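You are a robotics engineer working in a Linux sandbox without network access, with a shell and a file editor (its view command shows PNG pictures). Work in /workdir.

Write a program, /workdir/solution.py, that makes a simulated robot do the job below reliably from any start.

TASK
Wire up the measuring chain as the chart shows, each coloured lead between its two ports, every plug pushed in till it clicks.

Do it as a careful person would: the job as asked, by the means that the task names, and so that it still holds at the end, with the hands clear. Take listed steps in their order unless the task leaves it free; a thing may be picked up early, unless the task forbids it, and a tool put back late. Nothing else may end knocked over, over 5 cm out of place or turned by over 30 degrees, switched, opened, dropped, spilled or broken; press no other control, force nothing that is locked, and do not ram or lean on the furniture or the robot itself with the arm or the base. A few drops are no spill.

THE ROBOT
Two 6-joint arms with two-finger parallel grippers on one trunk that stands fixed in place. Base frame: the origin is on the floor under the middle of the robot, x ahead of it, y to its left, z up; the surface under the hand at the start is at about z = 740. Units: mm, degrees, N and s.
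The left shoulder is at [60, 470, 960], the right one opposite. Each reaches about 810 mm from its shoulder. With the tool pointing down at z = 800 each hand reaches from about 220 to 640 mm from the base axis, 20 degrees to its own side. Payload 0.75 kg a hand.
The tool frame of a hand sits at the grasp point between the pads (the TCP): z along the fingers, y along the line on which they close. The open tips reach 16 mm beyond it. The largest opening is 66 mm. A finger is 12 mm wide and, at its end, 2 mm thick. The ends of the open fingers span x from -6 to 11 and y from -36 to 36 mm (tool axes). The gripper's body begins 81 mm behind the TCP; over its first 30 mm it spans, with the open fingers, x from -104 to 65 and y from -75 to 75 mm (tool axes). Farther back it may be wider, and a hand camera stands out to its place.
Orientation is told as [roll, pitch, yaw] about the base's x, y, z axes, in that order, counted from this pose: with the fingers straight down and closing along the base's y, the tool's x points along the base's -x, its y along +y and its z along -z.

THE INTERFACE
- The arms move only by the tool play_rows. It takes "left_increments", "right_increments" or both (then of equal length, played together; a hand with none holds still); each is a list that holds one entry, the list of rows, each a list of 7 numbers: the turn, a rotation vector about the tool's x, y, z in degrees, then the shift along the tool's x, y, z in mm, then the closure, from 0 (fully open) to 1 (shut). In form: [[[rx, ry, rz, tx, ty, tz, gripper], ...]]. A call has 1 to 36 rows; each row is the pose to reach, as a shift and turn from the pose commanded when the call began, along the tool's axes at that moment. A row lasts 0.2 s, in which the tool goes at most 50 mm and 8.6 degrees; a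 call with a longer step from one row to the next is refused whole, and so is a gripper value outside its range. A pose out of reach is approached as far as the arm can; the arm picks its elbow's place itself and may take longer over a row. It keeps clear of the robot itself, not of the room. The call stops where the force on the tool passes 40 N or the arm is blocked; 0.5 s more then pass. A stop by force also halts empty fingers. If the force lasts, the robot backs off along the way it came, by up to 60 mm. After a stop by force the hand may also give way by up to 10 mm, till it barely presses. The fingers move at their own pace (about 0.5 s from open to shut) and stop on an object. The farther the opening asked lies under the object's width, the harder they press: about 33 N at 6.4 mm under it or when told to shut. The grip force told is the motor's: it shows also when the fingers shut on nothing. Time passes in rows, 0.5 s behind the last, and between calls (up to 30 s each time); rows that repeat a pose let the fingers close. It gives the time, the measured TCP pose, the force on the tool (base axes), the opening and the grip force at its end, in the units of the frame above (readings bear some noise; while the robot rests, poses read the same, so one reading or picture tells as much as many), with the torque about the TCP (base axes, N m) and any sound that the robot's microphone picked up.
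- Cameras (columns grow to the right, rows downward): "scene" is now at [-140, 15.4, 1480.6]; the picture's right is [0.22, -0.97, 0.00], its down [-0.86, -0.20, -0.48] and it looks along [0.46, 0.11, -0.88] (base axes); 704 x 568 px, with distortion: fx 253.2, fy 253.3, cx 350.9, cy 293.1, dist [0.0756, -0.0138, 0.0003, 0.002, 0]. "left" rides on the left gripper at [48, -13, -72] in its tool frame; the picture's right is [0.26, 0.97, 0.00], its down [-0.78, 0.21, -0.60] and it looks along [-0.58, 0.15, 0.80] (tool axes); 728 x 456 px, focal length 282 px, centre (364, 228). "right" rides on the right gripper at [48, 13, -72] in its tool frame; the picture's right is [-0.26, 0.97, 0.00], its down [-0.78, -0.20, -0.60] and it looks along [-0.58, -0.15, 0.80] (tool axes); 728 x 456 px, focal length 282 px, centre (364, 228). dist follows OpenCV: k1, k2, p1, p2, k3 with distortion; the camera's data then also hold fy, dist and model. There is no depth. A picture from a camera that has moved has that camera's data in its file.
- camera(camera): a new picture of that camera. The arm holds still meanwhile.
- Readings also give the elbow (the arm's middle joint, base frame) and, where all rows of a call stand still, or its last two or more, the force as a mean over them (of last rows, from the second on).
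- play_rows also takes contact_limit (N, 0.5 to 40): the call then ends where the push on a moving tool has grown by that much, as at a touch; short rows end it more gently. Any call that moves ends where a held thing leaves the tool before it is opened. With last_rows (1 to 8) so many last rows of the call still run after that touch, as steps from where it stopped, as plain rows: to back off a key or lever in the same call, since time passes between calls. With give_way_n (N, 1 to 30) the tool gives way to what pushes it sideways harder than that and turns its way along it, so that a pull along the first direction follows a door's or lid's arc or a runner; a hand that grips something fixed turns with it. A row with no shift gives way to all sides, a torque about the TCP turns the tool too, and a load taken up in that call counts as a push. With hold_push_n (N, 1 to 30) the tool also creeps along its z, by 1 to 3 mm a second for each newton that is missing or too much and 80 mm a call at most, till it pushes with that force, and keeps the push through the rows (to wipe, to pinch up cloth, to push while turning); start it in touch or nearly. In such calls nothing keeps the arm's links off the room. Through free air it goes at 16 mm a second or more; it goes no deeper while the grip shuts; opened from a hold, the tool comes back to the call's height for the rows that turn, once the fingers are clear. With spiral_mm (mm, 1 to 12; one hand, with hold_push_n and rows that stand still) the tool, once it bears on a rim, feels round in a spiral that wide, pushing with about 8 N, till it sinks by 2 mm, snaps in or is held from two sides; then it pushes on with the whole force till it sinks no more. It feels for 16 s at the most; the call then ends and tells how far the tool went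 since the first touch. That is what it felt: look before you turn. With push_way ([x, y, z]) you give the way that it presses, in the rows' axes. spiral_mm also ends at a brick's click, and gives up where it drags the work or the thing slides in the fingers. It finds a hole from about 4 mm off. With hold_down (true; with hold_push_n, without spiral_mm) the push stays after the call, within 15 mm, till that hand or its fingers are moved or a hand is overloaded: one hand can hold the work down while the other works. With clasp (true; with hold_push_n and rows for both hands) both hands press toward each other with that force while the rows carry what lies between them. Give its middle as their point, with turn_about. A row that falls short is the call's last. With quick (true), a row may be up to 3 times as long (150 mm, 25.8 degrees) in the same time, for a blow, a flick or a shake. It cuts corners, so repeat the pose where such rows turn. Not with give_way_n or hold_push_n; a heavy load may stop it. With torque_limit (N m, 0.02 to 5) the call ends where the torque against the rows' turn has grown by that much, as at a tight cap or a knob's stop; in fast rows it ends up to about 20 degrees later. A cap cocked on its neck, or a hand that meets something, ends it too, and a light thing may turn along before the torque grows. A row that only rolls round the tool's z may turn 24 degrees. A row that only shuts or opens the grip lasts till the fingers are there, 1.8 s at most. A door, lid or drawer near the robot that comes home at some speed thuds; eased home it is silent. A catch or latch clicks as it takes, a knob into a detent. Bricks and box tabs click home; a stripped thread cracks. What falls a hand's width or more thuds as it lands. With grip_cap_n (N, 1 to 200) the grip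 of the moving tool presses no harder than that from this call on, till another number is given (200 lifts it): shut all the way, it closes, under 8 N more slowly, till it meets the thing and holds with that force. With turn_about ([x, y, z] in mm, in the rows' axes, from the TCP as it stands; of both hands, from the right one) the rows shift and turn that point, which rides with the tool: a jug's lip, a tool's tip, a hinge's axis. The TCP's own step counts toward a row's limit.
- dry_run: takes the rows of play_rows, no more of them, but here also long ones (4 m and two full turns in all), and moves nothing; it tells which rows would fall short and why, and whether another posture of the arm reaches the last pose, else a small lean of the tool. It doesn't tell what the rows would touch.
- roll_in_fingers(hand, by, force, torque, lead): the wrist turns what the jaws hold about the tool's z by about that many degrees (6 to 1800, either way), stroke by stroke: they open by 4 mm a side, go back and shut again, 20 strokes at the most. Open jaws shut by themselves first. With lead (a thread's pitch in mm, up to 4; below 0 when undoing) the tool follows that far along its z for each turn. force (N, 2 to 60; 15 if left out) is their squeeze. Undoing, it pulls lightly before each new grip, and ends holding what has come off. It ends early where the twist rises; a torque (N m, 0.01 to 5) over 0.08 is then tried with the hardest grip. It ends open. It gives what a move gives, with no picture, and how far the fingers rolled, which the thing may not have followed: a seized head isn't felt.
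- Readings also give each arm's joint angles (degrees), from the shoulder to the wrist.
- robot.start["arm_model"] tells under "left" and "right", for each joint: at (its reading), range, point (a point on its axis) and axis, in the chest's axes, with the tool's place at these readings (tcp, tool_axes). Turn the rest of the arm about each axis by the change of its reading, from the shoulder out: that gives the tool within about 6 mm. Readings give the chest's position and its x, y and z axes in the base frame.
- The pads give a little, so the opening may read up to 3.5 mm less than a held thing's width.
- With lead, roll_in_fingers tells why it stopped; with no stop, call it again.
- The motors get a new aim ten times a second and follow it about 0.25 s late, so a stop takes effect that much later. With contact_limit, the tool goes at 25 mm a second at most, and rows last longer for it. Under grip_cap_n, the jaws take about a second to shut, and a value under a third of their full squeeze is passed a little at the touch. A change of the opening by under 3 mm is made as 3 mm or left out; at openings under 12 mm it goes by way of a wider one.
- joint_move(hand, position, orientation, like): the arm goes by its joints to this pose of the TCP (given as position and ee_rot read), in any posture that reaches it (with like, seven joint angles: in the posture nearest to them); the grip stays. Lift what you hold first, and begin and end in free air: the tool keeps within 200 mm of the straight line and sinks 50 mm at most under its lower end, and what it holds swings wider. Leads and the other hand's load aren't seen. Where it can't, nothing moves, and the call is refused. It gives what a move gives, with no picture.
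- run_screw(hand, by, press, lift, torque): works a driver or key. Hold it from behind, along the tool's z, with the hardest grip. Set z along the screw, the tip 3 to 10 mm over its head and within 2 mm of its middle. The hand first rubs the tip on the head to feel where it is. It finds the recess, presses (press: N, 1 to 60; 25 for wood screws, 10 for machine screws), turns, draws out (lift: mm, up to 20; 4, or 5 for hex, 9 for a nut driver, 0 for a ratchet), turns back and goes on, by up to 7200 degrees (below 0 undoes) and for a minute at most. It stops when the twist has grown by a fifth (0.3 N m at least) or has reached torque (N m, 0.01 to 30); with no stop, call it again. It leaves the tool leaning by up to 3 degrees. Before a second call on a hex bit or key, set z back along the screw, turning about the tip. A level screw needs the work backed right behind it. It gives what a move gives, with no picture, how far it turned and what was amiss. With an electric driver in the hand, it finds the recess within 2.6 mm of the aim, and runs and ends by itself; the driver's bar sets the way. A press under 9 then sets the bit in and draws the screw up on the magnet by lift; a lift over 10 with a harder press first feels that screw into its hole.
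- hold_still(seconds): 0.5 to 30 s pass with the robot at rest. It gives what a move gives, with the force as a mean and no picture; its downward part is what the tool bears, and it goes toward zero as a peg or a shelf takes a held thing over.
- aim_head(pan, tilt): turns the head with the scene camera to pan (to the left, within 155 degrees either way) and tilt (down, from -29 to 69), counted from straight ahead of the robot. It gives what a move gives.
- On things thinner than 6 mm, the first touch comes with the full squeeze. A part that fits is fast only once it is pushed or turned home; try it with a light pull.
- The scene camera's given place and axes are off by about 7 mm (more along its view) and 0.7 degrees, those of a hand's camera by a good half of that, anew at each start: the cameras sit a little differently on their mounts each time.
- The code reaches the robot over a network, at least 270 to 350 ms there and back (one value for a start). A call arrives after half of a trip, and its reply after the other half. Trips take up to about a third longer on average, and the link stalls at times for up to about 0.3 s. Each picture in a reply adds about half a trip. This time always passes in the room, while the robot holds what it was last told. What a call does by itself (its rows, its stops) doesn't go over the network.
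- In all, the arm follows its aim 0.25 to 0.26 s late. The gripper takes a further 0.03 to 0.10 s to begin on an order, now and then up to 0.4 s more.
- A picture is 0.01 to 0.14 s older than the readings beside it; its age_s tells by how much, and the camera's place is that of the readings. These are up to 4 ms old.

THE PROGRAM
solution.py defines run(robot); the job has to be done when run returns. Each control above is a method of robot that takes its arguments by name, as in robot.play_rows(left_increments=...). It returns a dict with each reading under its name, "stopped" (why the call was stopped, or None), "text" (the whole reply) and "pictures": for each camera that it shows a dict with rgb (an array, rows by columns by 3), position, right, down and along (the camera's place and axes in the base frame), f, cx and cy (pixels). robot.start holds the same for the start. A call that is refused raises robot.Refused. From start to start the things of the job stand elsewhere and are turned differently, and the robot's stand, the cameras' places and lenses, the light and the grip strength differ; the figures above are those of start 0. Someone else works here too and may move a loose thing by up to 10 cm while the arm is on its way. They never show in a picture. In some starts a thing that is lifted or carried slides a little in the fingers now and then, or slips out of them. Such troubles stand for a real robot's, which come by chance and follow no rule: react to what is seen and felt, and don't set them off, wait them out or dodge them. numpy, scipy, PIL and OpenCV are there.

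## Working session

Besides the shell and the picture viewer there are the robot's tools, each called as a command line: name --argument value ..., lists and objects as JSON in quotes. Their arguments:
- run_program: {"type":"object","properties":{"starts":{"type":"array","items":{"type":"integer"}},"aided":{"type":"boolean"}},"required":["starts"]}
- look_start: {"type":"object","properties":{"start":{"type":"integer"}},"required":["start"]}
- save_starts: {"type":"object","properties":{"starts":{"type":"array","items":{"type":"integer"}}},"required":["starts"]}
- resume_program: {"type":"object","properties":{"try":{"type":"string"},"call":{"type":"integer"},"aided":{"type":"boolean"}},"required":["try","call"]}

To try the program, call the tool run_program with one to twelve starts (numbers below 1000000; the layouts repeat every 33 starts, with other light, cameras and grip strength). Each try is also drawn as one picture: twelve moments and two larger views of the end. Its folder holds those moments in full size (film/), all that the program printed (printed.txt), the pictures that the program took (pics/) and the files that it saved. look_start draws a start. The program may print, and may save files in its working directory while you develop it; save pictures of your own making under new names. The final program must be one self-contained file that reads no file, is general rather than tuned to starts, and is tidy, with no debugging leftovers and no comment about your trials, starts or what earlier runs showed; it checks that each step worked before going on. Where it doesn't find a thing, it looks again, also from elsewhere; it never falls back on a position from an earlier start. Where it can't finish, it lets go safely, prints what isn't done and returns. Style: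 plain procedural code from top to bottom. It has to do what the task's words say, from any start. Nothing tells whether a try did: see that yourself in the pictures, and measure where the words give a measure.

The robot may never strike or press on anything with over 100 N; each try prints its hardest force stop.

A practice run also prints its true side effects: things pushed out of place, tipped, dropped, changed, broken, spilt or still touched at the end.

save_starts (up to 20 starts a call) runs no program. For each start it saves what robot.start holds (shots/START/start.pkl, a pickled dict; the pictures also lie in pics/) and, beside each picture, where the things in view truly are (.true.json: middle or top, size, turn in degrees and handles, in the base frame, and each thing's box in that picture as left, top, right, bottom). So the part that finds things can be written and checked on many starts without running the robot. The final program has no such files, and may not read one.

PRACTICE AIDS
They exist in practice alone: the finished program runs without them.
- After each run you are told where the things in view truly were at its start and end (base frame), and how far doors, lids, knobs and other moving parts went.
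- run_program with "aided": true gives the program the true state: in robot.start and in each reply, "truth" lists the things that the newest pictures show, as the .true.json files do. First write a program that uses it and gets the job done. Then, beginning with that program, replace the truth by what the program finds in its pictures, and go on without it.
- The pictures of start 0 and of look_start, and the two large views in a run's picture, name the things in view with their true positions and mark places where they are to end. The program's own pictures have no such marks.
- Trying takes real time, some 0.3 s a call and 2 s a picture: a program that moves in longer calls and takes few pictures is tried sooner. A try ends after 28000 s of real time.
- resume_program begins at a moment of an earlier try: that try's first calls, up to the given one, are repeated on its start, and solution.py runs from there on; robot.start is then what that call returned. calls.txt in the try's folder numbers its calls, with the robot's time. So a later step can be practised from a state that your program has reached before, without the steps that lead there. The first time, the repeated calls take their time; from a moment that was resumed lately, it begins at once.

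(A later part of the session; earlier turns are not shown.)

```bash
cd /workdir && cat src/30_row.py src/35_survey.py src/40_plugs.py
```

```text
# ---------------------------------------------------------------- the instruments and their ports

def hue_map(rgb, hue, width):
    """How well each pixel shows a strong colour of this hue, from 0 to 1."""
    hsv = cv2.cvtColor(rgb.astype(np.float32) / 255, cv2.COLOR_RGB2HSV)
    off = np.abs((hsv[..., 0] - hue + 180) % 360 - 180)
    return (np.clip(2 - 2 * off / width, 0, 1) * np.clip(hsv[..., 1] * 5 - 1.5, 0, 1) * (hsv[..., 2] > 0.08)).astype(np.float32)


def find_row(view):
    """Rough pose of the row from its orange and teal boxes in a scene view, and how well they fit."""
    maps = {"pulse limiter": hue_map(view["rgb"], 24, 18), "preamplifier": hue_map(view["rgb"], 187, 22)}
    across = np.linspace(-54, 54, 7)
    inside = np.array([[0, y, z] for y in across for z in (5, 12, 20, 75)] + [[x, y, 82] for y in across for x in (30, 55)])
    outside = np.array([[-x, y, 0] for y in across for x in (5, 12, 20, 40)] + [[0, y, z] for y in (-76, -66, 66, 76) for z in (5, 20, 40)])
    best, fit = np.array([520.0, 0.0, 0.0]), 0.0
    for reach, step, yaws in ((200, 8, (-12, -6, 0, 6, 12)), (12, 1.5, (-3, 0, 3))):
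        span = np.arange(-reach, reach + 1, step)
        shifts = np.array([[x, y, 0.0] for x in span for y in span])
        start, fit = best, -np.inf
        for yaw in yaws:
            score = -0.01 * abs(start[2] + yaw)
            for name, colour in maps.items():
                for points, weight in ((inside, 0.5), (outside, -0.5)):
                    placed = from_row(points + [0, BOX_Y[name], 0], start + [0, 0, yaw]) + shifts[:, None]
                    score = score + weight * sample(colour, project(view, placed)).mean(axis=1)
            if score.max() > fit:
                best, fit = start + shifts[score.argmax()] + [0, 0, yaw], score.max()
    return best, fit


def ring_response(patch, scale):
    """How much the surroundings of each pixel of a square-on patch look like a port's rings and dot."""
    smooth = cv2.GaussianBlur(np.log(patch.astype(np.float32) + 25), (0, 0), 0.3 * scale)
    slope = (cv2.Sobel(smooth, -1, 1, 0) + 1j * cv2.Sobel(smooth, -1, 0, 1)) * scale / 8
    strength = np.sum(np.abs(slope) ** 2, axis=2)
    field = np.sum(slope ** 2, axis=2) / (strength + 0.05 * np.sqrt(strength) + 0.002)
    span = np.arange(-int(13 * scale), int(13 * scale) + 1) / scale
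    offset = span[None, :] + 1j * span[:, None]
    parts = []
    for radii in ((3.3,), (7.5, 10.5)):
        weight = sum(np.exp(-0.5 * ((np.abs(offset) - r) / 0.7) ** 2) for r in radii)
        kernel = weight / weight.sum() * np.exp(2j * np.angle(offset))
        parts.append(cv2.filter2D(field.real.astype(np.float32), -1, kernel.real) + cv2.filter2D(field.imag.astype(np.float32), -1, kernel.imag))
    return np.sqrt(np.maximum(parts[0], 0) * np.maximum(parts[1], 0))


def find_rings(view, centre, half_width, half_height, scale):
    """Ports in a window on the front faces, as points of the row's frame, best first."""
    y, z = np.meshgrid(np.arange(-half_width, half_width, 1 / scale), np.arange(-half_height, half_height, 1 / scale))
    grid = centre + np.dstack([0 * y, y, z])
    response = ring_response(sample(view["rgb"], project(view, from_row(grid))), scale)
    peaks = (response == cv2.dilate(response, np.ones((15, 15)))) & (response > 0.27)
    margin = int(10 * scale)
    found = []
    for i, j in np.argwhere(peaks[margin:-margin, margin:-margin]) + margin:
        shift = [(a - c) / (2 * (a - 2 * b + c) - 1e-9) for a, b, c in (response[i, j - 1:j + 2], response[i - 1:i + 2, j])]
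        found.append((response[i, j], grid[i, j] + np.array([0, *shift]) / scale))
    return [point for _, point in sorted(found, key=lambda item: -item[0])]


def ports_in_sight(view):
    place = to_row(camera_pose(view)[0])
    pixels = project(view, from_row(PORTS))
    inside = np.all((pixels > 15) & (pixels < np.array(view["rgb"].shape[1::-1]) - 15), axis=1)
    distance = np.linalg.norm(PORTS - place, axis=1)
    return np.flatnonzero(inside & (distance < 380) & (-place[0] > 0.5 * distance))


def add_sighting(view, pairs):
    if pairs:
        numbers, points = zip(*pairs)
        state["sightings"].append({"camera": view["camera"], "joints": view["joints"], "f": view["f"], "dist": None, "centre": view["centre"],
                                   "ports": np.array(numbers), "pixels": project(view, from_row(points))})
    return len(pairs)


def sight_ports_roughly(view):
    """Match the rings in a view with the ports while the arm's offsets are still unknown."""
    rings = np.array(find_rings(view, np.array([0, to_row(camera_pose(view)[0])[1], PORT_HEIGHT]), 260, 80, 2.0)[:12]).reshape(-1, 3)
    seen, model = rings[:, 1] + 1j * rings[:, 2], PORTS[:, 1] + 1j * PORTS[:, 2]
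    best, best_score = [], 2.0
    for a, b in ((a, b) for a in seen for b in seen if b.real < a.real - 40):
        for i in np.flatnonzero(np.abs(model - a) < 65):
            for j in np.flatnonzero(np.abs(model[:] - b) < 65):
                gain = (model[j] - model[i]) / (b - a)
                if abs(gain - 1) > 0.25:
                    continue
                miss = np.abs((model[i] + gain * (seen - a))[:, None] - model)
                score = np.sum(np.maximum(1 - (miss.min(axis=1) / 5) ** 2, 0)) - abs(gain - 1)
                if score > best_score:
                    best_score, best = score, [(row.argmin(), ring) for row, ring in zip(miss, rings) if row.min() < 5]
    return add_sighting(view, best)


def sight_ports(view, reach):
    """Measure the ports of a view, each within reach of where it is expected."""
    pairs = []
    for number in ports_in_sight(view):
        pairs += [(number, ring) for ring in find_rings(view, PORTS[number], reach + 12, reach + 12, 3.0)[:1]]
    return add_sighting(view, pairs)


ERROR_SPREAD = np.array([1.2, 0.6, 0.6, 3.5, 1.5, 3.5, 2.0, 2.0, 2.0, 0.3, 0.3, 0.3, 3.0, 3.0, 3.0])


def calibrate():
    """Fit the row's pose, the joints' offsets and the cameras' mounts to all sightings; returns the typical miss in pixels."""
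    def misses(x):
        errors = dict(zip(HANDS, (x[3:18], x[18:])))
        return np.concatenate([np.zeros((0, 2))] + [project(s, from_row(PORTS[s["ports"]], x[:3]), camera_pose(s, errors[s["camera"]])) - s["pixels"]
                                                    for s in state["sightings"]])

    def residuals(x, weights):
        return np.concatenate([(misses(x) * weights).ravel(), (x[:3] - state["rough row"]) / [12, 12, 2], x[3:] / np.tile(ERROR_SPREAD, 2)])

    x = np.concatenate([state["row"]] + [state["errors"][hand] for hand in HANDS])
    for tolerance in (20.0, 3.0, 1.0):
        weights = 2 / np.sqrt(1 + np.sum(misses(x) ** 2, axis=1, keepdims=True) / tolerance ** 2)
        x = least_squares(residuals, x, args=(weights,), method="lm", max_nfev=60).x
    state["row"], state["errors"] = x[:3], dict(zip(HANDS, (x[3:18], x[18:])))
    return float(np.median(np.linalg.norm(misses(x), axis=1)))


# Views for the left hand (the right one's are mirrored): distance from the faces, y, height, yaw, lean, roll.
FIRST_VIEWS = [(150, 300, 130, -10, 50, 0), (140, 200, 170, 10, 35, 0), (150, 120, 110, -10, 50, 0)]
SURVEY_VIEWS = [(150, 125, 80, -60, 15, 20), (120, 100, 110, -30, 0, 20), (65, 100, 110, -15, 45, 0), (70, 125, 65, 45, 15, -20),
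                (150, 200, 170, 60, 45, 20), (120, 225, 140, 45, 0, 0), (65, 275, 110, 30, 45, 20), (70, 300, 65, -30, 15, 20),
                (120, 275, 140, -30, 45, -20), (65, 375, 140, 0, 30, 0)]


def survey_pose(hand, distance, y, height, yaw, lean, roll):
    side = SIDE[hand]
    pose = row_pose(-distance, side * y - state["row"][1], height, side * yaw, lean, side * roll)
    while not reachable(hand, pose, 4) and abs(pose[1]) < 450:
        pose[1] += 15 * side
    return pose


def find_instruments():
    for pan, tilt in ((0, 50), (15, 42), (-15, 58)):
        call("aim_head", pan=pan, tilt=tilt)
        row, fit = find_row(look("scene"))
        if fit > 0.5:
            state["row"] = state["rough row"] = row
            return True
    return False


def survey(hand):
    """Learn where this hand and its camera truly are from pictures of the ports; tells whether that worked."""
    views = []
    for numbers in FIRST_VIEWS:
        move(hand, survey_pose(hand, *numbers), route=joint_path, rest=3)
        views.append(look(hand))
    known = list(state["sightings"])
    if sum(sight_ports_roughly(view) > 0 for view in views) < 2:
        move(hand, parking_pose(hand), route=joint_path)
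        return False
    calibrate()
    for numbers in SURVEY_VIEWS:
        move(hand, survey_pose(hand, *numbers), route=joint_path, rest=3)
        views.append(look(hand))
        sight_ports(views[-1], 12)
        calibrate()
    state["sightings"] = known
    count = sum(sight_ports(view, 3) for view in views)
    miss = calibrate()
    move(hand, parking_pose(hand), route=joint_path)
    return count >= 20 and miss < 0.8


# ---------------------------------------------------------------- seeing plugs
# A plug is [x, y, z, yaw, pitch]: the middle of its coloured body and the way its pin points.

HUES = {"red": (2, 17), "yellow": (50, 20), "green": (132, 42), "blue": (220, 26), "white": None}
BODY_RADIUS, SLEEVE_RADIUS, CONE_RADII, CORD_RADIUS = 7.4, 6.9, (3.1, 5.0), 3.0
CONE_END, BODY_HALF, SLEEVE_END, PIN_END = -18.9, 8.7, 21.2, 29.2


def heading(plug):
    return turn(2, plug[3]) @ turn(1, -plug[4]) @ [1.0, 0, 0]


def make_plug(place, way):
    return np.array([*place, np.degrees(np.arctan2(way[1], way[0])), np.degrees(np.arcsin(np.clip(way[2], -1, 1)))])


def past_fingers(view, margin=2.0, sides=(1, -1)):
    """1 for the pixels that the camera's own fingers leave free."""
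    mask = np.ones(view["rgb"].shape[:2], np.float32)
    for side in sides:
        for piece in (FINGER[:8], FINGER[4:12]):
            grown = piece + margin * np.sign(piece - piece.mean(axis=0))
            corners = (grown + [0, view["opening"] / 2, 0]) * [1, side, 1]
            pixels = project(view, corners, camera_on_tool(view["camera"]))
            cv2.fillConvexPoly(mask, cv2.convexHull(np.clip(pixels, -3000, 3000).astype(np.int32)), 0)
    return mask


def open_table(view):
    """Pixels that show the table in front of the row, or what lies on it."""
    if "table" not in view:
        x, y = np.meshgrid(np.arange(-270.0, -2, 6), np.arange(-540.0, 560, 6))
        points = from_row(np.dstack([x, y, 0 * x]))
        mask = np.zeros(view["rgb"].shape[:2], np.uint8)
        pixels = project(view, points)
        quads = np.stack([pixels[:-1, :-1], pixels[1:, :-1], pixels[1:, 1:], pixels[:-1, 1:]], axis=2).reshape(-1, 4, 2)
        for quad in quads[np.all(np.abs(quads - view["centre"]) < 600, axis=(1, 2))]:
            cv2.fillConvexPoly(mask, quad.round().astype(np.int32), 1)
        view["table"] = mask * past_fingers(view)
    return view["table"]


def balanced(view):
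    """The picture, scaled so that the table is grey with the value 1."""
    if "balanced" not in view:
        pixels = view["rgb"][open_table(view) > 0]
        if len(pixels) > 3000:
            state["grey"][view["camera"]] = np.median(pixels, axis=0) + 1.0
        view["balanced"] = (view["rgb"] / state["grey"].get(view["camera"], np.full(3, 90.0))).astype(np.float32)
    return view["balanced"]


def colour_strength(image, colour):
    """Rises with the share of the lead's colour in a pixel of a balanced picture."""
    red, green, blue = cv2.split(image)
    high, low = np.maximum(np.maximum(red, green), blue), np.minimum(np.minimum(red, green), blue)
    if HUES[colour] is None:
        return np.maximum(low - 1.5 * (high - low), 0)
    hue, width = HUES[colour]
    off = np.abs((cv2.cvtColor(image, cv2.COLOR_RGB2HSV)[..., 0] - hue + 180) % 360 - 180)
    return (high - low) * np.clip(2.5 - 2.5 * off / width, 0, 1)


def colour_share(top, colour):
    """From 0 to 1: whether a pixel of a top view shows the lead."""
    image = top["image"]
    strength = colour_strength(image, colour)
    if HUES[colour] is not None:
        share = (strength / (top["brightness"] + 0.15) - 0.22) / 0.2
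    else:
        ground = cv2.medianBlur(np.clip(np.where(top["valid"], top["brightness"], 1) * 80, 0, 255).astype(np.uint8), 37) / np.float32(80)
        share = (strength / np.maximum(ground, 0.6) - 1.25) / 0.35
    return (np.clip(share, 0, 1) * top["valid"]).astype(np.float32)


def top_view(view, corner, size, height=BODY_RADIUS):
    """A view laid flat over the table at 1 mm a pixel: balanced colours, where they are valid and how far they were from the camera."""
    x, y = np.meshgrid(np.arange(size[0]) + corner[0], np.arange(size[1]) + corner[1])
    points = np.dstack([x, y, 0 * x + TABLE_Z + height])
    pixels = project(view, points)
    sight = points - camera_pose(view)[0]
    distance = np.linalg.norm(sight, axis=-1)
    before_row = to_row(points - height * sight / sight[..., 2:])[..., 0] < -3
    valid = (sample(past_fingers(view), pixels) > 0.99) & (-sight[..., 2] > 0.5 * distance) & before_row
    image = sample(balanced(view), pixels)
    return {"corner": np.array(corner, float), "image": image, "brightness": cv2.max(cv2.max(image[..., 0], image[..., 1]), image[..., 2]),
            "valid": valid, "distance": np.where(valid, distance, np.inf)}


def plug_templates(yaw):
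    """Weights on a top view: for the colour of body and cone and its lack round them, and for the sleeve's place."""
    x, y = np.meshgrid(np.arange(-30.0, 31), np.arange(-30.0, 31))
    along = x * np.cos(np.radians(yaw)) + y * np.sin(np.radians(yaw))
    aside = np.abs(y * np.cos(np.radians(yaw)) - x * np.sin(np.radians(yaw)))
    body, cone, flanks, sleeve = [(part / part.sum()).astype(np.float32) for part in (
        (np.abs(along) < 7.5) & (aside < 6.5), (along < -9) & (along > -25) & (aside < 2.5),
        ((np.abs(along) < 10) & (aside > 10.5) & (aside < 14)) | ((along < -14) & (along > -25) & (aside > 7.5) & (aside < 12)),
        (along > 12.5) & (along < 25) & (aside < 7))]
    return body + 0.5 * cone - 0.6 * flanks - 0.5 * sleeve, sleeve


PLUG_TEMPLATES = {yaw: plug_templates(yaw) for yaw in range(0, 360, 10)}


def spot_plugs(top, share):
    """Places where a lead's share of a top view has the shape of a plug, as (score, plug), best first."""
    seen = top["valid"].astype(np.float32)
    thick = cv2.blur(share, (11, 11)) * (cv2.blur(seen, (21, 21)) > 0.85)
    share, seen = np.pad(share, 40), np.pad(seen, 40)
    found = []
    while thick.max() > 0.78 and len(found) < 8:
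        i, j = np.unravel_index(thick.argmax(), thick.shape)
        cv2.circle(thick, (int(j), int(i)), 13, 0, -1)
        scores = np.array([cv2.matchTemplate(share[i:i + 81, j:j + 81], shape, cv2.TM_CCORR) - 0.7
                           + 0.2 * cv2.matchTemplate(seen[i:i + 81, j:j + 81], sleeve, cv2.TM_CCORR) for shape, sleeve in PLUG_TEMPLATES.values()])
        number, k, m = np.unravel_index(scores.argmax(), scores.shape)
        found.append((float(scores.max()), np.array([*(top["corner"] + [j + m - 10, i + k - 10]), TABLE_Z + BODY_RADIUS, list(PLUG_TEMPLATES)[number], 0])))
    return distinct([item for item in found if item[0] > 0.5])


def distinct(found):
    """Of (score, plug) pairs, the best at each place."""
    kept = []
    for score, plug in sorted(found, key=lambda item: -item[0]):
        if all(np.linalg.norm(plug[:2] - other[:2]) > 13 for _, other in kept):
            kept.append((score, plug))
    return kept


def outline_rows(from_behind):
    """The edges that a plug shows: place along it, radius, angle round it, whether an arc, whether a colour ends there."""
    rows = [(s, BODY_RADIUS, side * 86, 0, 1) for s in (-7, -4.2, -1.4, 1.4, 4.2, 7) for side in (1, -1)]
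    rows += [(BODY_HALF, BODY_RADIUS, angle, 1, 1) for angle in np.linspace(-60, 60, 9)]
    rows += [(s, np.interp(s, (CONE_END, -BODY_HALF), CONE_RADII), side * 100, 0, 1) for s in (-15.5, -17) for side in (1, -1)]
    if from_behind:
        rows += [(-BODY_HALF, BODY_RADIUS, side * angle, 1, 1) for angle in (98, 107, 116) for side in (1, -1)]
        rows += [(s, radius, angle, 1, 0) for s, radius in ((-BODY_HALF, BODY_RADIUS), (SLEEVE_END, SLEEVE_RADIUS)) for angle in np.linspace(-54, 54, 7)]
    else:
        rows += [(-BODY_HALF, BODY_RADIUS, side * angle, 1, 1) for angle in (55, 70) for side in (1, -1)]
    return np.array(rows).T[:, :, None]


def outline(plug, eye, rows):
    """Points on these edges as seen from eye, and points a little further along the edges."""
    way = heading(plug)
    near = unit(eye - plug[:3] - way * ((eye - plug[:3]) @ way))
    s, radius, angle, arc, _ = rows
    out = np.cos(np.radians(angle)) * near + np.sin(np.radians(angle)) * np.cross(way, near)
    points = plug[:3] + s * way + radius * out
    return points, points + 0.3 * np.where(arc > 0, np.cross(way, out), way)


def edge_matches(view, colour, plug, rows, reach):
    """Where the picture shows the outline's edges: normals, offsets along these, which were found, which are in sight."""
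    pose = camera_pose(view)
    pixels, ahead = (project(view, points, pose) for points in outline(plug, pose[0], rows))
    tangents = unit(ahead - pixels)
    normals = tangents[:, ::-1] * [1, -1]
    inner = project(view, plug[:3] + np.where(rows[3] > 0, 0, rows[0]) * heading(plug), pose)
    normals *= np.sign(np.sum(normals * (pixels - inner), axis=1, keepdims=True))
    span = max(reach * view["f"] / np.linalg.norm(pose[0] - plug[:3]), 1.5)
    steps = np.arange(-span - 3, span + 3.01, 0.25)
    lines = pixels[:, None] + steps[:, None] * normals[:, None]
    colours = sum(sample(balanced(view), lines + k * tangents[:, None]) for k in (-1, 0, 1)) / 3
    profile = cv2.GaussianBlur(colour_strength(colours, colour), (0, 1), 2.5)
    shades = cv2.GaussianBlur(np.log(colours + 0.2), (0, 1), 2.5)
    coloured = rows[4] > 0
    fall = np.where(coloured, profile[:, :-8] - profile[:, 8:], np.linalg.norm(shades[:, :-8] - shades[:, 8:], axis=2))[:, 8:-8]
    best = np.argmax(fall * (1 - 0.4 * (steps[12:-12] / span) ** 2), axis=1)
    index = np.arange(len(best))
    inside, outside = profile[index, best + 2], profile[index, best + 22]
    clear = np.where(coloured[:, 0], inside - outside > 0.3 * inside + 0.08, (fall[index, best] > 0.08) & (reach < 2.5))
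    clear &= (best > 0) & (best < fall.shape[1] - 1)
    place, axes = corrected(view["camera"], view["joints"])
    across = np.array([pose[0] - place, plug[:3] - place]) @ axes[:, 1]
    sides = [side for side in (1, -1) if np.max(side * across + [0, BODY_RADIUS]) > view["opening"] / 2 + 3]
    in_sight = sample(past_fingers(view, 0.0, sides), pixels - normals) > 0.5
    return normals, np.sum(normals * pixels, axis=1) + steps[best + 12], clear & in_sight, in_sight


def fit_plug(view, colour, plug, prior, reaches=(3.5, 2.0, 1.2, 0.8)):
    """Refine a plug by its outline; prior gives further residuals. Returns it with the share of its coloured edges that fit."""
    pose = camera_pose(view)
    rows = outline_rows(unit(plug[:3] - pose[0]) @ heading(plug) > 0.5)

    def misses(x):
        return np.sum(project(view, outline(x, pose[0], rows)[0], pose) * normals, axis=1) - offsets

    for reach in reaches:
        normals, offsets, found, in_sight = edge_matches(view, colour, plug, rows, reach)
        weights = found * 1.0
        for _ in range(2):
            plug = least_squares(lambda x: np.concatenate([misses(x) * weights / 0.7, prior(x)]), plug, method="lm", max_nfev=20).x
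            weights = found / np.sqrt(1 + (misses(plug) / max(0.7, 0.6 * reach)) ** 2)
    coloured = rows[4, :, 0] > 0
    return plug, float(np.sum(found & coloured & (np.abs(misses(plug)) < 1.3)) / max(np.sum(in_sight & coloured), 15))


def lying(plug, spread=1.0):
    """Prior for a plug that rests on the table or on a cord."""
    return lambda x: (x - [*plug[:2], TABLE_Z + BODY_RADIUS, plug[3], 0]) / [8, 8, 1.5 * spread, 15, 3 * spread]


def held_edges():
    """The edges that a plug in the fingers shows to the camera behind it, in the form of outline_rows."""
    sides = [(s, BODY_RADIUS, 86) for s in (-6, -2, 2, 6)] + [(s, SLEEVE_RADIUS, 86) for s in (13, 18)]
    sides += [(s, np.interp(s, (CONE_END, -BODY_HALF), CONE_RADII), 105) for s in (-14, -15.5, -17)]
    arcs = [(SLEEVE_END, SLEEVE_RADIUS, 66, 10), (BODY_HALF, BODY_RADIUS, 66, 10), (-BODY_HALF, BODY_RADIUS, 120, 15),
            (-BODY_HALF, CONE_RADII[1], 70, 6), (CONE_END, CONE_RADII[0], 70, 6)]
    rows = [(s, radius, side * angle, 0, 0) for s, radius, angle in sides for side in (1, -1)]
    rows += [(s, radius, angle, 1, 0) for s, radius, span, count in arcs for angle in np.linspace(-span, span, count)]
    return np.array(rows).T[:, :, None]


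def edge_field(view, blur):
    """For each pixel, the strength of its edge and its doubled direction, whichever side is brighter."""
    smooth = cv2.GaussianBlur(np.log(view["rgb"].astype(np.float32) + 20), (0, 0), blur)
    slope = (cv2.Sobel(smooth, -1, 1, 0) + 1j * cv2.Sobel(smooth, -1, 0, 1)) * blur / 8
    strength = np.linalg.norm(slope, axis=2)
    field = np.sum(slope ** 2, axis=2) / (strength * (strength + 0.05) + 1e-4)
    return np.dstack([field.real, field.imag]).astype(np.float32)


# Blur, then reach and step of the search along the tool's x, y and z, in pitch and in yaw.
HOLD_SEARCH = [(1.5, [(8, 0.5), (0, 1), (6, 0.5), (30, 3), (0, 1)]), (0.9, [(0.6, 0.2), (0.6, 0.3), (0.6, 0.2), (3, 1), (1.5, 0.75)]),
               (0.9, [(0.4, 0.1), (0.2, 0.1), (0.4, 0.1), (2, 0.5), (0.5, 0.5)])]
PITCH_BIAS = 1.4


def refit_hold(view, held):
    """How a plug sits in the fingers now, as its middle and heading in tool axes, or None if it is not seen there."""
    eye, rows = camera_on_tool(view["camera"]), held_edges()
    free = past_fingers(view, 0.0, [np.sign(eye[0][1])])[..., None]
    change = np.zeros(5)
    for blur, spans in HOLD_SEARCH:
        field = edge_field(view, blur) * free
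        *moves, pitches, yaws = [middle + np.arange(-reach, reach + 1e-6, step) for middle, (reach, step) in zip(change, spans)]
        shifts = np.array(np.meshgrid(*moves)).reshape(3, -1).T
        options = []
        for pitch, yaw in ((pitch, yaw) for pitch in pitches for yaw in yaws):
            way = turn(1, pitch) @ unit(held[1] * [1, 0, 1] + [0, np.radians(yaw), 0])
            points, ahead = outline(make_plug(held[0] + change[:3], way), eye[0], rows)
            doubled = (unit(project(view, ahead, eye) - project(view, points, eye)) @ [1, 1j]) ** 2
            edges = sample(field, project(view, points + (shifts - change[:3])[:, None], eye))
            scores = -np.mean(edges[..., 0] * doubled.real + edges[..., 1] * doubled.imag, axis=1)
            scores -= 1e-3 * (np.sum((shifts / [2.5, 0.5, 2.5]) ** 2, axis=1) + (pitch / 8) ** 2 + yaw ** 2)
            options.append((scores.max(), np.array([*shifts[scores.argmax()], pitch, yaw]), way))
        score, change, way = max(options, key=lambda option: option[0])
    return (held[0] + change[:3], turn(1, PITCH_BIAS) @ way) if score > 0.22 else None
```

```bash
cd /workdir && cat src/45_table.py src/50_plan.py
```

```text
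# ---------------------------------------------------------------- mapping the table

SCAN_VIEWS = [(155, 70, 240, -20, 2, -4), (220, 243, 318, -15, -2, -4), (110, 413, 281, 4, -3, 6)]
MAP_SIZE = (290, 1140)


def seated_plug(port):
    return np.array([*from_row(PORTS[port] - [SLEEVE_END, 0, 0]), state["row"][2], 0.0])


def open_ports(colour):
    return [port for port in LEAD_PORTS[colour] if port not in state["seated"]]


def seen_in_port(views, colour, port):
    """How clearly, from 0 to 1, the views show this lead's cone and cord coming out of a port."""
    corner = seated_plug(port)[:2] - [70, 30]
    points = from_row(PORTS[port] + [[x, y, 0] for x in range(-45, -32, 3) for y in (-1, 0, 1)])[:, :2] - corner
    shifts = np.array([[x, y] for x in (0, -3) for y in (-2, 0, 2)])
    shares = [colour_share(top_view(view, corner, (70, 61), PORT_HEIGHT), colour) for view in views]
    return max(sample(share, points + shifts[:, None]).mean(axis=1).max() for share in shares)


def loose_plugs(view, top, share, colour):
    """The plugs of a colour that lie on the table in a view, as (score, plug)."""
    eye = camera_pose(view)[0]
    found = []
    for score, plug in spot_plugs(top, share):
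        in_port = any(np.linalg.norm(np.cross(seated_plug(port)[:3] - eye, unit(plug[:3] - eye))) < 14
                      for port in LEAD_PORTS[colour] if port in state["seated"])
        if not in_port:
            plug, fit = fit_plug(view, colour, plug, lying(plug), (3.0, 1.5))
            denied = sum(old.get("unseen", False) and np.linalg.norm(old["target"][:2] - plug[:2]) < 8 for old in state["failures"])
            found.append((score + fit - np.linalg.norm(plug[:3] - eye) / 3000 - 0.2 * denied, plug))
    return found


def map_table(views):
    """Where each lead lies, and its loose plugs, best first."""
    corner = state["row"][:2] - [MAP_SIZE[0] - 8, MAP_SIZE[1] / 2]
    nearest = np.full(MAP_SIZE[::-1], np.inf)
    shares = {colour: np.zeros(MAP_SIZE[::-1], np.float32) for colour in CHART}
    found = {colour: [] for colour in CHART}
    for view in views:
        middle = int(np.clip(camera_pose(view)[0][1] - corner[1], 300, MAP_SIZE[1] - 300))
        rows = slice(middle - 300, middle + 300)
        top = top_view(view, corner + [0, rows.start], (MAP_SIZE[0], 600))
        better = top["distance"] < nearest[rows]
        nearest[rows][better] = top["distance"][better]
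        for colour in CHART:
            share = colour_share(top, colour)
            shares[colour][rows][better] = share[better]
            if open_ports(colour):
                found[colour] += loose_plugs(view, top, share, colour)
    plugs = {colour: [(score, plug) for score, plug in distinct(found[colour]) if score > 1.25][:2] for colour in CHART}
    sleeves = np.zeros(MAP_SIZE[::-1], np.float32)
    for _, plug in sum(plugs.values(), []):
        ends = [tuple(np.round(plug[:2] + s * heading(plug)[:2] - corner).astype(int).tolist()) for s in (BODY_HALF, SLEEVE_END - 4)]
        cv2.line(sleeves, *ends, 1.0, 14)
    taken = np.max([sleeves, *shares.values()], axis=0)
    return {"corner": corner, "shares": shares, "plugs": plugs, "taken": taken, "views": views,
            "space": cv2.distanceTransform((cv2.blur(taken, (3, 3)) < 0.6).astype(np.uint8), cv2.DIST_L2, 3)}


def on_map(table, image, points):
    return sample(image, np.asarray(points)[..., :2] - table["corner"])


def scan(aside=0.0):
    """Picture the whole table with both hands, which end out of each other's way."""
    views = []
    for hand in sorted(HANDS, key=lambda hand: state["goal"][hand][1] * SIDE[hand]):
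        for distance, y, *rest in SCAN_VIEWS:
            travel(hand, survey_pose(hand, distance, y + aside, *rest), closure=0.0, rest=3)
            views.append(look(hand))
    return views


def trace_cord(table, colour, start, yaw, length):
    """Points [x, y, z, yaw, 0] along a cord, 6 mm apart, from a place and a direction on it."""
    share = cv2.GaussianBlur(table["shares"][colour], (0, 0), 1.5)
    points, place, lost = [], np.array(start[:2]), 0
    while len(points) * 6 < length and lost < 4:
        yaws = yaw + np.arange(-36.0, 37, 4)
        ways = np.stack([np.cos(np.radians(yaws)), np.sin(np.radians(yaws))], axis=1)
        score = on_map(table, share, place + ways[:, None] * np.array([6.0, 10, 14])[:, None]).mean(axis=1) - 0.004 * np.abs(yaws - yaw)
        best = score.argmax()
        lost = 0 if score[best] > 0.3 else lost + 1
        yaw, place = yaws[best], place + 6 * ways[best]
        points.append(np.array([*place, TABLE_Z + CORD_RADIUS, yaw, 0.0]))
    return points[:len(points) - lost]


# ---------------------------------------------------------------- choosing what to do
# A grip tells the hand, its target (a plug or a place on a cord), and how the tool is turned from the target's heading.

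STIFFNESS = np.array([77.0, 288.0, 284.0, 50.0, 110.0, 30.0])
HARDEST_PUSH, MOST_WIND_UP = 28.0, 6.9
LOOK_GAP, SEATED_GAP = 28.0, SLEEVE_END - PIN_END
PLUGGING_LEANS = (32, 26, 38, 20, 14, 8)


def grip_point(lean, roll, opening, radius):
    """Where, in tool axes, the middle of a lying thing is when the lower fingertip is just above the table."""
    axes = tool_axes(0, lean)
    tip = FINGER[:4] @ axes.T
    depth = (radius - 1.3 - (opening / 2 + 1) * abs(np.sin(np.radians(roll)))) / np.cos(np.radians(roll))
    return axes.T @ [tip[:, 0].mean() - 0.5, 0, tip[:, 2].min() + depth]


def tool_pose(place, point, yaw, lean, roll):
    """The pose that brings a point of the tool to a place."""
    return np.array([*(place - tool_axes(yaw, lean, roll) @ point), yaw, lean, roll])


def grip_pose(grip, target):
    return tool_pose(target[:3], grip["point"], target[3] + grip["turned"], grip["lean"], grip["roll"])


def plugging_pose(place, held, roll, gap):
    """The pose in which a held plug points straight at the port at this place, its pin that far from the face."""
    point, way = held
    axes = tool_axes(state["row"][2], np.degrees(np.arctan2(way[2], -way[0])), roll)
    inward = turn(2, state["row"][2])[:, 0]
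    axes = from_rotvec(np.degrees(np.cross(axes @ way, inward))) @ axes
    yaw, roll, pitch = Rotation.from_matrix(axes @ tool_axes(0, 0)).as_euler("ZXY", degrees=True)
    return tool_pose(place - gap * inward, point + PIN_END * way, yaw, -pitch, roll)


def ideal_hold(point, lean):
    return point, tool_axes(0, lean)[0]


def wind_up(hand, joints, point):
    """How far the aims of the soft joints have to lead for each newton that a point of the tool pushes into the row."""
    def depth(q):
        place, axes = corrected(hand, q)
        return to_row(place + axes @ point)[0]
    levers = np.array([depth(joints + 0.01 * axis) - depth(joints) for axis in np.eye(6)]) / np.radians(0.01) / 1000
    return np.degrees(levers / STIFFNESS)


def plugging_ways(port):
    """For each hand and lean that can push a plug into a port: the cost and the roll."""
    ways = {}
    for hand in HANDS:
        for lean in PLUGGING_LEANS:
            held = ideal_hold(grip_point(lean, 0, 0, BODY_RADIUS), lean)
            for roll in (0, 12, -12, 24, -24):
                poses = [plugging_pose(from_row(PORTS[port]), held, roll, gap) for gap in (LOOK_GAP + 10, SEATED_GAP)]
                joints = pose_joints(hand, poses[1])
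                pushed = joints + HARDEST_PUSH * wind_up(hand, joints, held[0])
                spare = min(np.min(joints - JOINT_LOW), np.min(JOINT_HIGH - joints))
                if spare > 4 and abs(joints[3]) < 100 and np.all((pushed > JOINT_LOW) & (pushed < JOINT_HIGH)) and is_clear(hand, poses, 26, 6):
                    cost = 0.04 * abs(lean - 32) + 0.03 * abs(roll) + 0.06 * max(22 - spare, 0) + abs(joints[3]) / 200
                    ways[hand, lean] = min(ways.get((hand, lean), (np.inf, 0)), (cost, roll))
    return ways


def finger_room(table, colour, target, turned, radius):
    """The opening for a grip on a target, and a cost for what lies in the fingers' way."""
    along, aside = np.meshgrid(np.arange(-7.0, 8, 2), np.arange(-22.0, 22.5))
    points = target[:3] + np.dstack([along, aside, 0 * along]) @ turn(2, target[3] + turned).T
    off_axis = np.abs(np.cross(points - target[:3], heading(target))[..., 2])
    others = np.max([on_map(table, table["shares"][other], points) for other in CHART if other != colour], axis=0)
    blocked = np.sum((others > 0.6) | ((on_map(table, table["taken"], points) > 0.6) & (off_axis > radius + 3.5)), axis=1) >= 2
    slant = np.radians(turned)
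    width = radius / abs(np.cos(slant)) + 7 * abs(np.tan(slant))
    room = np.min(np.abs(aside[blocked, 0]), initial=23) - width
    return 2 * (width + np.clip(room - 4.5, 2.6, 5.6)), np.interp(room, (0, 3, 7, 10.5), (9, 3, 0.6, 0))


def make_grips(table, colour, target, radius, turns, leans, rolls):
    """All grips of these kinds within reach, with their costs."""
    grips = []
    for turned in turns:
        widest, cost = finger_room(table, colour, target, turned, radius)
        for hand, lean, roll in ((hand, lean, roll) for hand in HANDS for lean in leans for roll in rolls):
            opening = widest if roll == 0 else min(widest, 2 * radius + 7 + 8 * abs(np.sin(np.radians(turned))))
            grip = {"hand": hand, "colour": colour, "target": target, "radius": radius, "turned": turned, "lean": lean, "roll": roll,
                    "opening": opening, "point": grip_point(lean, roll, opening, radius)}
            failed = sum(1.0 + 1.5 * (hand == old["hand"] and abs(lean - old["lean"]) < 10) for old in state["failures"]
                         if old["colour"] == colour and np.linalg.norm(old["target"][:2] - target[:2]) < 15)
            grip["cost"] = cost + failed + 0.11 * abs(roll) + 2 * abs(np.sin(np.radians(turned)))
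            if reachable(hand, grip_pose(grip, target), 5):
                grips.append(grip)
    return grips


def can_take(grip, target, margin):
    pose = grip_pose(grip, target)
    return is_clear(grip["hand"], [pose, raised(pose, 45)], grip["opening"], margin)


def carry_route(hand, start, ends):
    """Poses that take a held plug from the table to the ends, over whatever is in the way, or None."""
    swing = (ends[0][3] - start[3] + 180) % 360 - 180
    for swing in [swing] + [swing - 360 * np.sign(swing)] * int(abs(swing) > 120):
        turned = [end + [0, 0, 0, start[3] + swing - ends[0][3], 0, 0] for end in ends]
        for lift in (62, 45, 95, 130):
            route = [raised(start, lift), raised(turned[0], max(start[2] + lift - turned[0][2], 0))] + turned
            if is_clear(hand, route[:2], 14, 8) and is_clear(hand, route[1:], 14, 3) and reachable(hand, raised(start, lift / 2)):
                return route
    return None


def looking_poses(hand, port, held, roll):
    """The way to where the camera sees the port between the fingers."""
    aside = plugging_pose(from_row(PORTS[port] - [0, 8 * SIDE[hand], 0]), held, roll, LOOK_GAP)
    return [raised(plugging_pose(from_row(PORTS[port]), held, roll, LOOK_GAP + 18), 18), aside]


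def plan_plugging(table, colour, plug, port, ways):
    """The best grip that takes a plug straight to its port, or None."""
    grips = [grip for grip in make_grips(table, colour, plug, BODY_RADIUS, [0], PLUGGING_LEANS, (0, 7, -7, 13, -13)) if (grip["hand"], grip["lean"]) in ways]
    for grip in grips:
        cost, grip["plugging roll"] = ways[grip["hand"], grip["lean"]]
        grip.update(cost=grip["cost"] + cost, port=port)
    for grip in sorted(grips, key=lambda grip: grip["cost"]):
        ends = looking_poses(grip["hand"], port, ideal_hold(grip["point"], grip["lean"]), grip["plugging roll"])
        if can_take(grip, plug, 5) and carry_route(grip["hand"], grip_pose(grip, plug), ends):
            return grip
    return None


def resting_places(table, plug, port):
    """Places [x, y, z, yaw, 0] on the table where a plug could lie for another grip, and their costs."""
    places = np.array([[*from_row([x, y, BODY_RADIUS]), state["row"][2] + yaw, 0]
                       for x in range(-200, -70, 20) for y in range(-425, 426, 25) for yaw in range(-120, 121, 20)])
    ways = np.stack([np.cos(np.radians(places[:, 3])), np.sin(np.radians(places[:, 3]))], axis=1)
    space = on_map(table, table["space"], places[:, None, :2] + ways[:, None] * np.array([-35.0, -15, 0, 15, 28])[:, None]).min(axis=1)
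    distance = np.linalg.norm(places[:, :2] - plug[:2], axis=1)
    cost = (distance / 250 + 9 * (distance < 30) + np.abs(to_row(places[:, :3])[:, 1] - PORTS[port][1]) / 400 + np.interp(space, (0, 15, 40), (5, 2, 0))
            + np.abs((places[:, 3] - plug[3] + 180) % 360 - 180) / 250 + np.abs(places[:, 3]) / 150 + np.maximum(290 - places[:, 0], 0) / 20)
    return places, ways, cost


def easy_to_plug(plug, ways):
    """Whether a hand could take a plug from there to its port, even if it comes to lie a little askew."""
    for (hand, lean), (cost, _) in ways.items():
        point = grip_point(lean, 0, 0, BODY_RADIUS)
        poses = [tool_pose(plug[:3], point, plug[3] + askew, lean, 0) for askew in (0, 25, -25)]
        if cost < min(ways.values())[0] + 0.6 and all(reachable(hand, pose, 8) for pose in poses):
            if all(clearance(hand, pose_joints(hand, pose), 26) > 12 for pose in poses):
                return True
    return False


def shifting_grips(table, colour, plug, cord):
    """Grips on a plug and on the cord that leads away from it, best first; trail is the length from the grip to the plug."""
    grips = []
    if plug is not None:
        grips = make_grips(table, colour, plug, BODY_RADIUS, (0, 180, 25, -25, 155, -155), (0, 15, -15, 30, -30), (0, 8, -8, 15, -15))
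    for number in range(2, len(cord), 3):
        for grip in make_grips(table, colour, cord[number] + [0, 0, 0, 180, 0], CORD_RADIUS, (0, 180, 40, -40, 140, -140), (0, 20, -20, 40, -40), [0]):
            grips.append(dict(grip, cost=grip["cost"] + 2 + number / 12, trail=6 * number + 24))
    for grip in grips:
        twist = abs(pose_joints(grip["hand"], grip_pose(grip, grip["target"]))[3])
        grip["cost"] += 2 + 0.01 * abs(grip["lean"] - 15) + 0.3 * (abs(grip["turned"]) > 90) + max(twist - 70, 0) / 40
    return sorted(grips, key=lambda grip: grip["cost"])


def plan_shift(table, colour, plug, cord, port, plugging):
    """The best way to lay or drag a plug to where it can be taken better, or None."""
    origin = cord[0] + [0, 0, 0, 180, 0] if plug is None else plug
    places, ways, costs = resting_places(table, origin, port)
    dragged = 1 - np.sum(unit(origin[:2] - places[:, :2]) * ways, axis=1)
    easy, best, tried = {}, None, 0
    for grip in shifting_grips(table, colour, plug, cord):
        if tried == 30 or (best is not None and grip["cost"] + 0.3 > best["cost"]):
            break
        if not can_take(grip, grip["target"], 5):
            continue
        tried += 1
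        hand, trail = grip["hand"], grip.get("trail", 0)
        spots = np.column_stack([places[:, :2] - trail * ways, 0 * costs + TABLE_Z + grip["radius"] + 1.5])
        cost = costs + dragged * max(trail - 45, 0) / 8 + 20 * np.any(np.abs(to_row(spots)[:, :2] + [145, 0]) > [95, 450], axis=1)
        for anchor in set(LEAD_PORTS[colour]) & state["seated"]:
            stretch = np.linalg.norm(spots[:, :2] - 30 * ways - from_row(PORTS[anchor] - [55, 0, 0])[:2], axis=1)
            cost = cost + np.maximum(stretch + max(trail, 60) - np.linalg.norm(PORTS[anchor] - PORTS[port]) - 90, 0) / 10
        order = np.argsort(cost)[:min(900, np.sum(cost < 12))]
        routes = 0
        for number, strict in [(number, True) for number in order] + [(number, False) for number in order if trail]:
            total = grip["cost"] + 0.3 * cost[number] + 2 * (not strict)
            if routes == 6 or (best is not None and total > best["cost"]):
                continue
            yaw = places[number, 3] + (grip["turned"] if trail > 45 else 180 * (abs(grip["turned"]) > 90))
            end = tool_pose(spots[number], grip["point"], yaw, grip["lean"], 0)
            if not reachable(hand, end, 6):
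                continue
            if strict and number not in easy:
                easy[number] = easy_to_plug(places[number], plugging)
            if (not strict or easy[number]) and clearance(hand, pose_joints(hand, end), 26) > 10:
                routes += 1
                if carry_route(hand, grip_pose(grip, grip["target"]), [end]):
                    best = dict(grip, cost=total, port=port, end=end, place=places[number])
    return best


def lost_end(table, colour):
    """The cord from that end of a lead whose plug cannot be made out."""
    thick = cv2.blur(table["shares"][colour], (5, 5)) > 0.8
    count, labels, sizes, _ = cv2.connectedComponentsWithStats(thick.astype(np.uint8))
    if count < 2:
        return []
    pixels = np.argwhere(labels == 1 + sizes[1:, cv2.CC_STAT_AREA].argmax())[:, ::-1] + table["corner"]
    seed = pixels[np.linalg.norm(pixels - pixels.mean(axis=0), axis=1).argmin()]
    near = pixels[np.linalg.norm(pixels - seed, axis=1) < 15]
    x, y = np.linalg.eigh(np.cov(near.T) if len(near) > 2 else np.eye(2))[1][:, 1]
    halves = [trace_cord(table, colour, near.mean(axis=0), np.degrees(np.arctan2(y, x)) + side, 500) for side in (0, 180)]
    known = [plug for _, plug in table["plugs"][colour]] + [seated_plug(port) for port in LEAD_PORTS[colour] if port in state["seated"]]
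    cords = [[point + [0, 0, 0, 180, 0] for point in half[::-1]] + other for half, other in (halves, halves[::-1])]
    return max(cords, key=lambda cord: min((np.linalg.norm(cord[0][:2] - plug[:2]) for plug in known), default=0) if cord else -1)[:45]


def cord_of(table, colour, plug, length):
    return trace_cord(table, colour, plug[:3] + CONE_END * heading(plug), plug[3] + 180, length)


def pairings(table, colour):
    """Which loose plug may go to which port, as (cost, plug, port); the cord stays free of loops if the right plug goes right, and first."""
    ports = open_ports(colour)
    plugs = [plug for _, plug in table["plugs"][colour]][:len(ports)]
    if not plugs:
        return [(3.0, None, ports[-1])]
    if len(ports) == 1:
        return [(0.0, plugs[0], ports[0])]
    if colour in state["meant"]:
        place, port = state["meant"][colour]
        plugs.sort(key=lambda plug: np.linalg.norm(plug[:2] - place[:2]))
        if len(plugs) == 2 or np.linalg.norm(plugs[0][:2] - place[:2]) < 90:
            return [(0.0, plugs[0], port), (12.0, (plugs + [None])[1], sum(ports) - port)]
    if len(plugs) == 1:
        cord = [plugs[0] + [0, 0, 0, 180, 0]] + cord_of(table, colour, plugs[0], 400)
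        plugs.insert(int(cord[-1][3] - cord[0][3] > 60), None)
    else:
        plugs.sort(key=lambda plug, way=heading(plugs[0]) + heading(plugs[1]): np.cross(plug[:3], way)[2])
    return [(cost + 2 * any(plug is None for plug in plugs), plug, port) for cost, plug, port in zip((12.0, 0.0), plugs, ports)]


def inside_loop(colour, plug):
    """About how far a plug lies inside the loop that a plugged-in lead makes over the table."""
    left, right = PORTS[LEAD_PORTS[colour], 1]
    x, y, _ = to_row(plug[:3])
    return 120 * (1 - np.hypot(max(-x - 40, 0) / 150, (2 * y - left - right) / (left - right)))


def hindrance(table, first, second):
    """What it costs the second lead if the first one's loop is there before it: a plug under that cord, or the two linked as in a chain."""
    depths = np.array([inside_loop(first, plug) for _, plug in table["plugs"][second]])
    inside = np.clip(0.5 + depths / 70, 0, 1)
    linked = inside.max(initial=0) * (1 - inside.min(initial=1))
    spans = PORTS[[LEAD_PORTS[first], LEAD_PORTS[second]], 1]
    gap = max(spans[:, 1].max() - spans[:, 0].min(), 0)
    return linked * (3 + gap / 8) + 1.5 * np.sum(np.maximum(1 - np.abs(depths) / 40, 0))


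def opening_costs(table):
    """For each loose lead, the hindrances of the best order that begins with it."""
    loose = [colour for colour in CHART if len(open_ports(colour)) == 2]
    costs = {pair: hindrance(table, *pair) for pair in permutations(loose, 2)}
    orders = {order: sum(costs[pair] for pair in combinations(order, 2)) for order in permutations(loose)}
    return {colour: min(cost for order, cost in orders.items() if order[0] == colour) - min(orders.values()) for colour in loose}


def plan_pressing(port):
    """A grip on a plug that is in its port but may not be home, or None."""
    colour = next(colour for colour in CHART if port in LEAD_PORTS[colour])
    ways = sorted(plugging_ways(port).items(), key=lambda way: way[1][0])
    grips = [{"hand": hand, "colour": colour, "target": seated_plug(port) - [2, 0, 1, 0, 0], "radius": BODY_RADIUS, "turned": 0, "lean": lean, "roll": roll,
              "opening": 34.0, "point": grip_point(lean, 0, 0, BODY_RADIUS), "port": port, "plugging roll": roll} for (hand, lean), (_, roll) in ways]
    grips = [grip for grip in grips if can_take(grip, grip["target"], 2)]
    return grips[state["presses"].count(port) % len(grips)] if grips else None


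def choose_grip(table):
    """The next thing to do: a lead that is begun is finished first, and the others go in the order that keeps them out of each other's way."""
    tasks, opening = [], opening_costs(table)
    for colour in CHART:
        if open_ports(colour):
            begun = len(open_ports(colour)) == 1 or colour in state["meant"]
            base = (-7 if begun else 1.5 * opening[colour]) + 0.5 * sum(old["colour"] == colour for old in state["failures"])
            tasks += [(base + cost, colour, plug, port) for cost, plug, port in pairings(table, colour)]
    best, least = None, np.inf
    for cost, colour, plug, port in sorted(tasks, key=lambda task: task[0]):
        if cost >= least:
            break
        ways = plugging_ways(port)
        grip = plan_plugging(table, colour, plug, port, ways) if plug is not None else None
        if ways and (grip is None or grip["cost"] > 2.5) and cost + 2 < least:
            cord = lost_end(table, colour) if plug is None else cord_of(table, colour, plug, 270)
            shift = plan_shift(table, colour, plug, cord, port, ways) if plug is not None or cord else None
            if shift is not None and (grip is None or shift["cost"] < grip["cost"]):
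                grip = shift
        if grip is not None and cost + grip["cost"] < least:
            best, least = grip, cost + grip["cost"]
    return best
```

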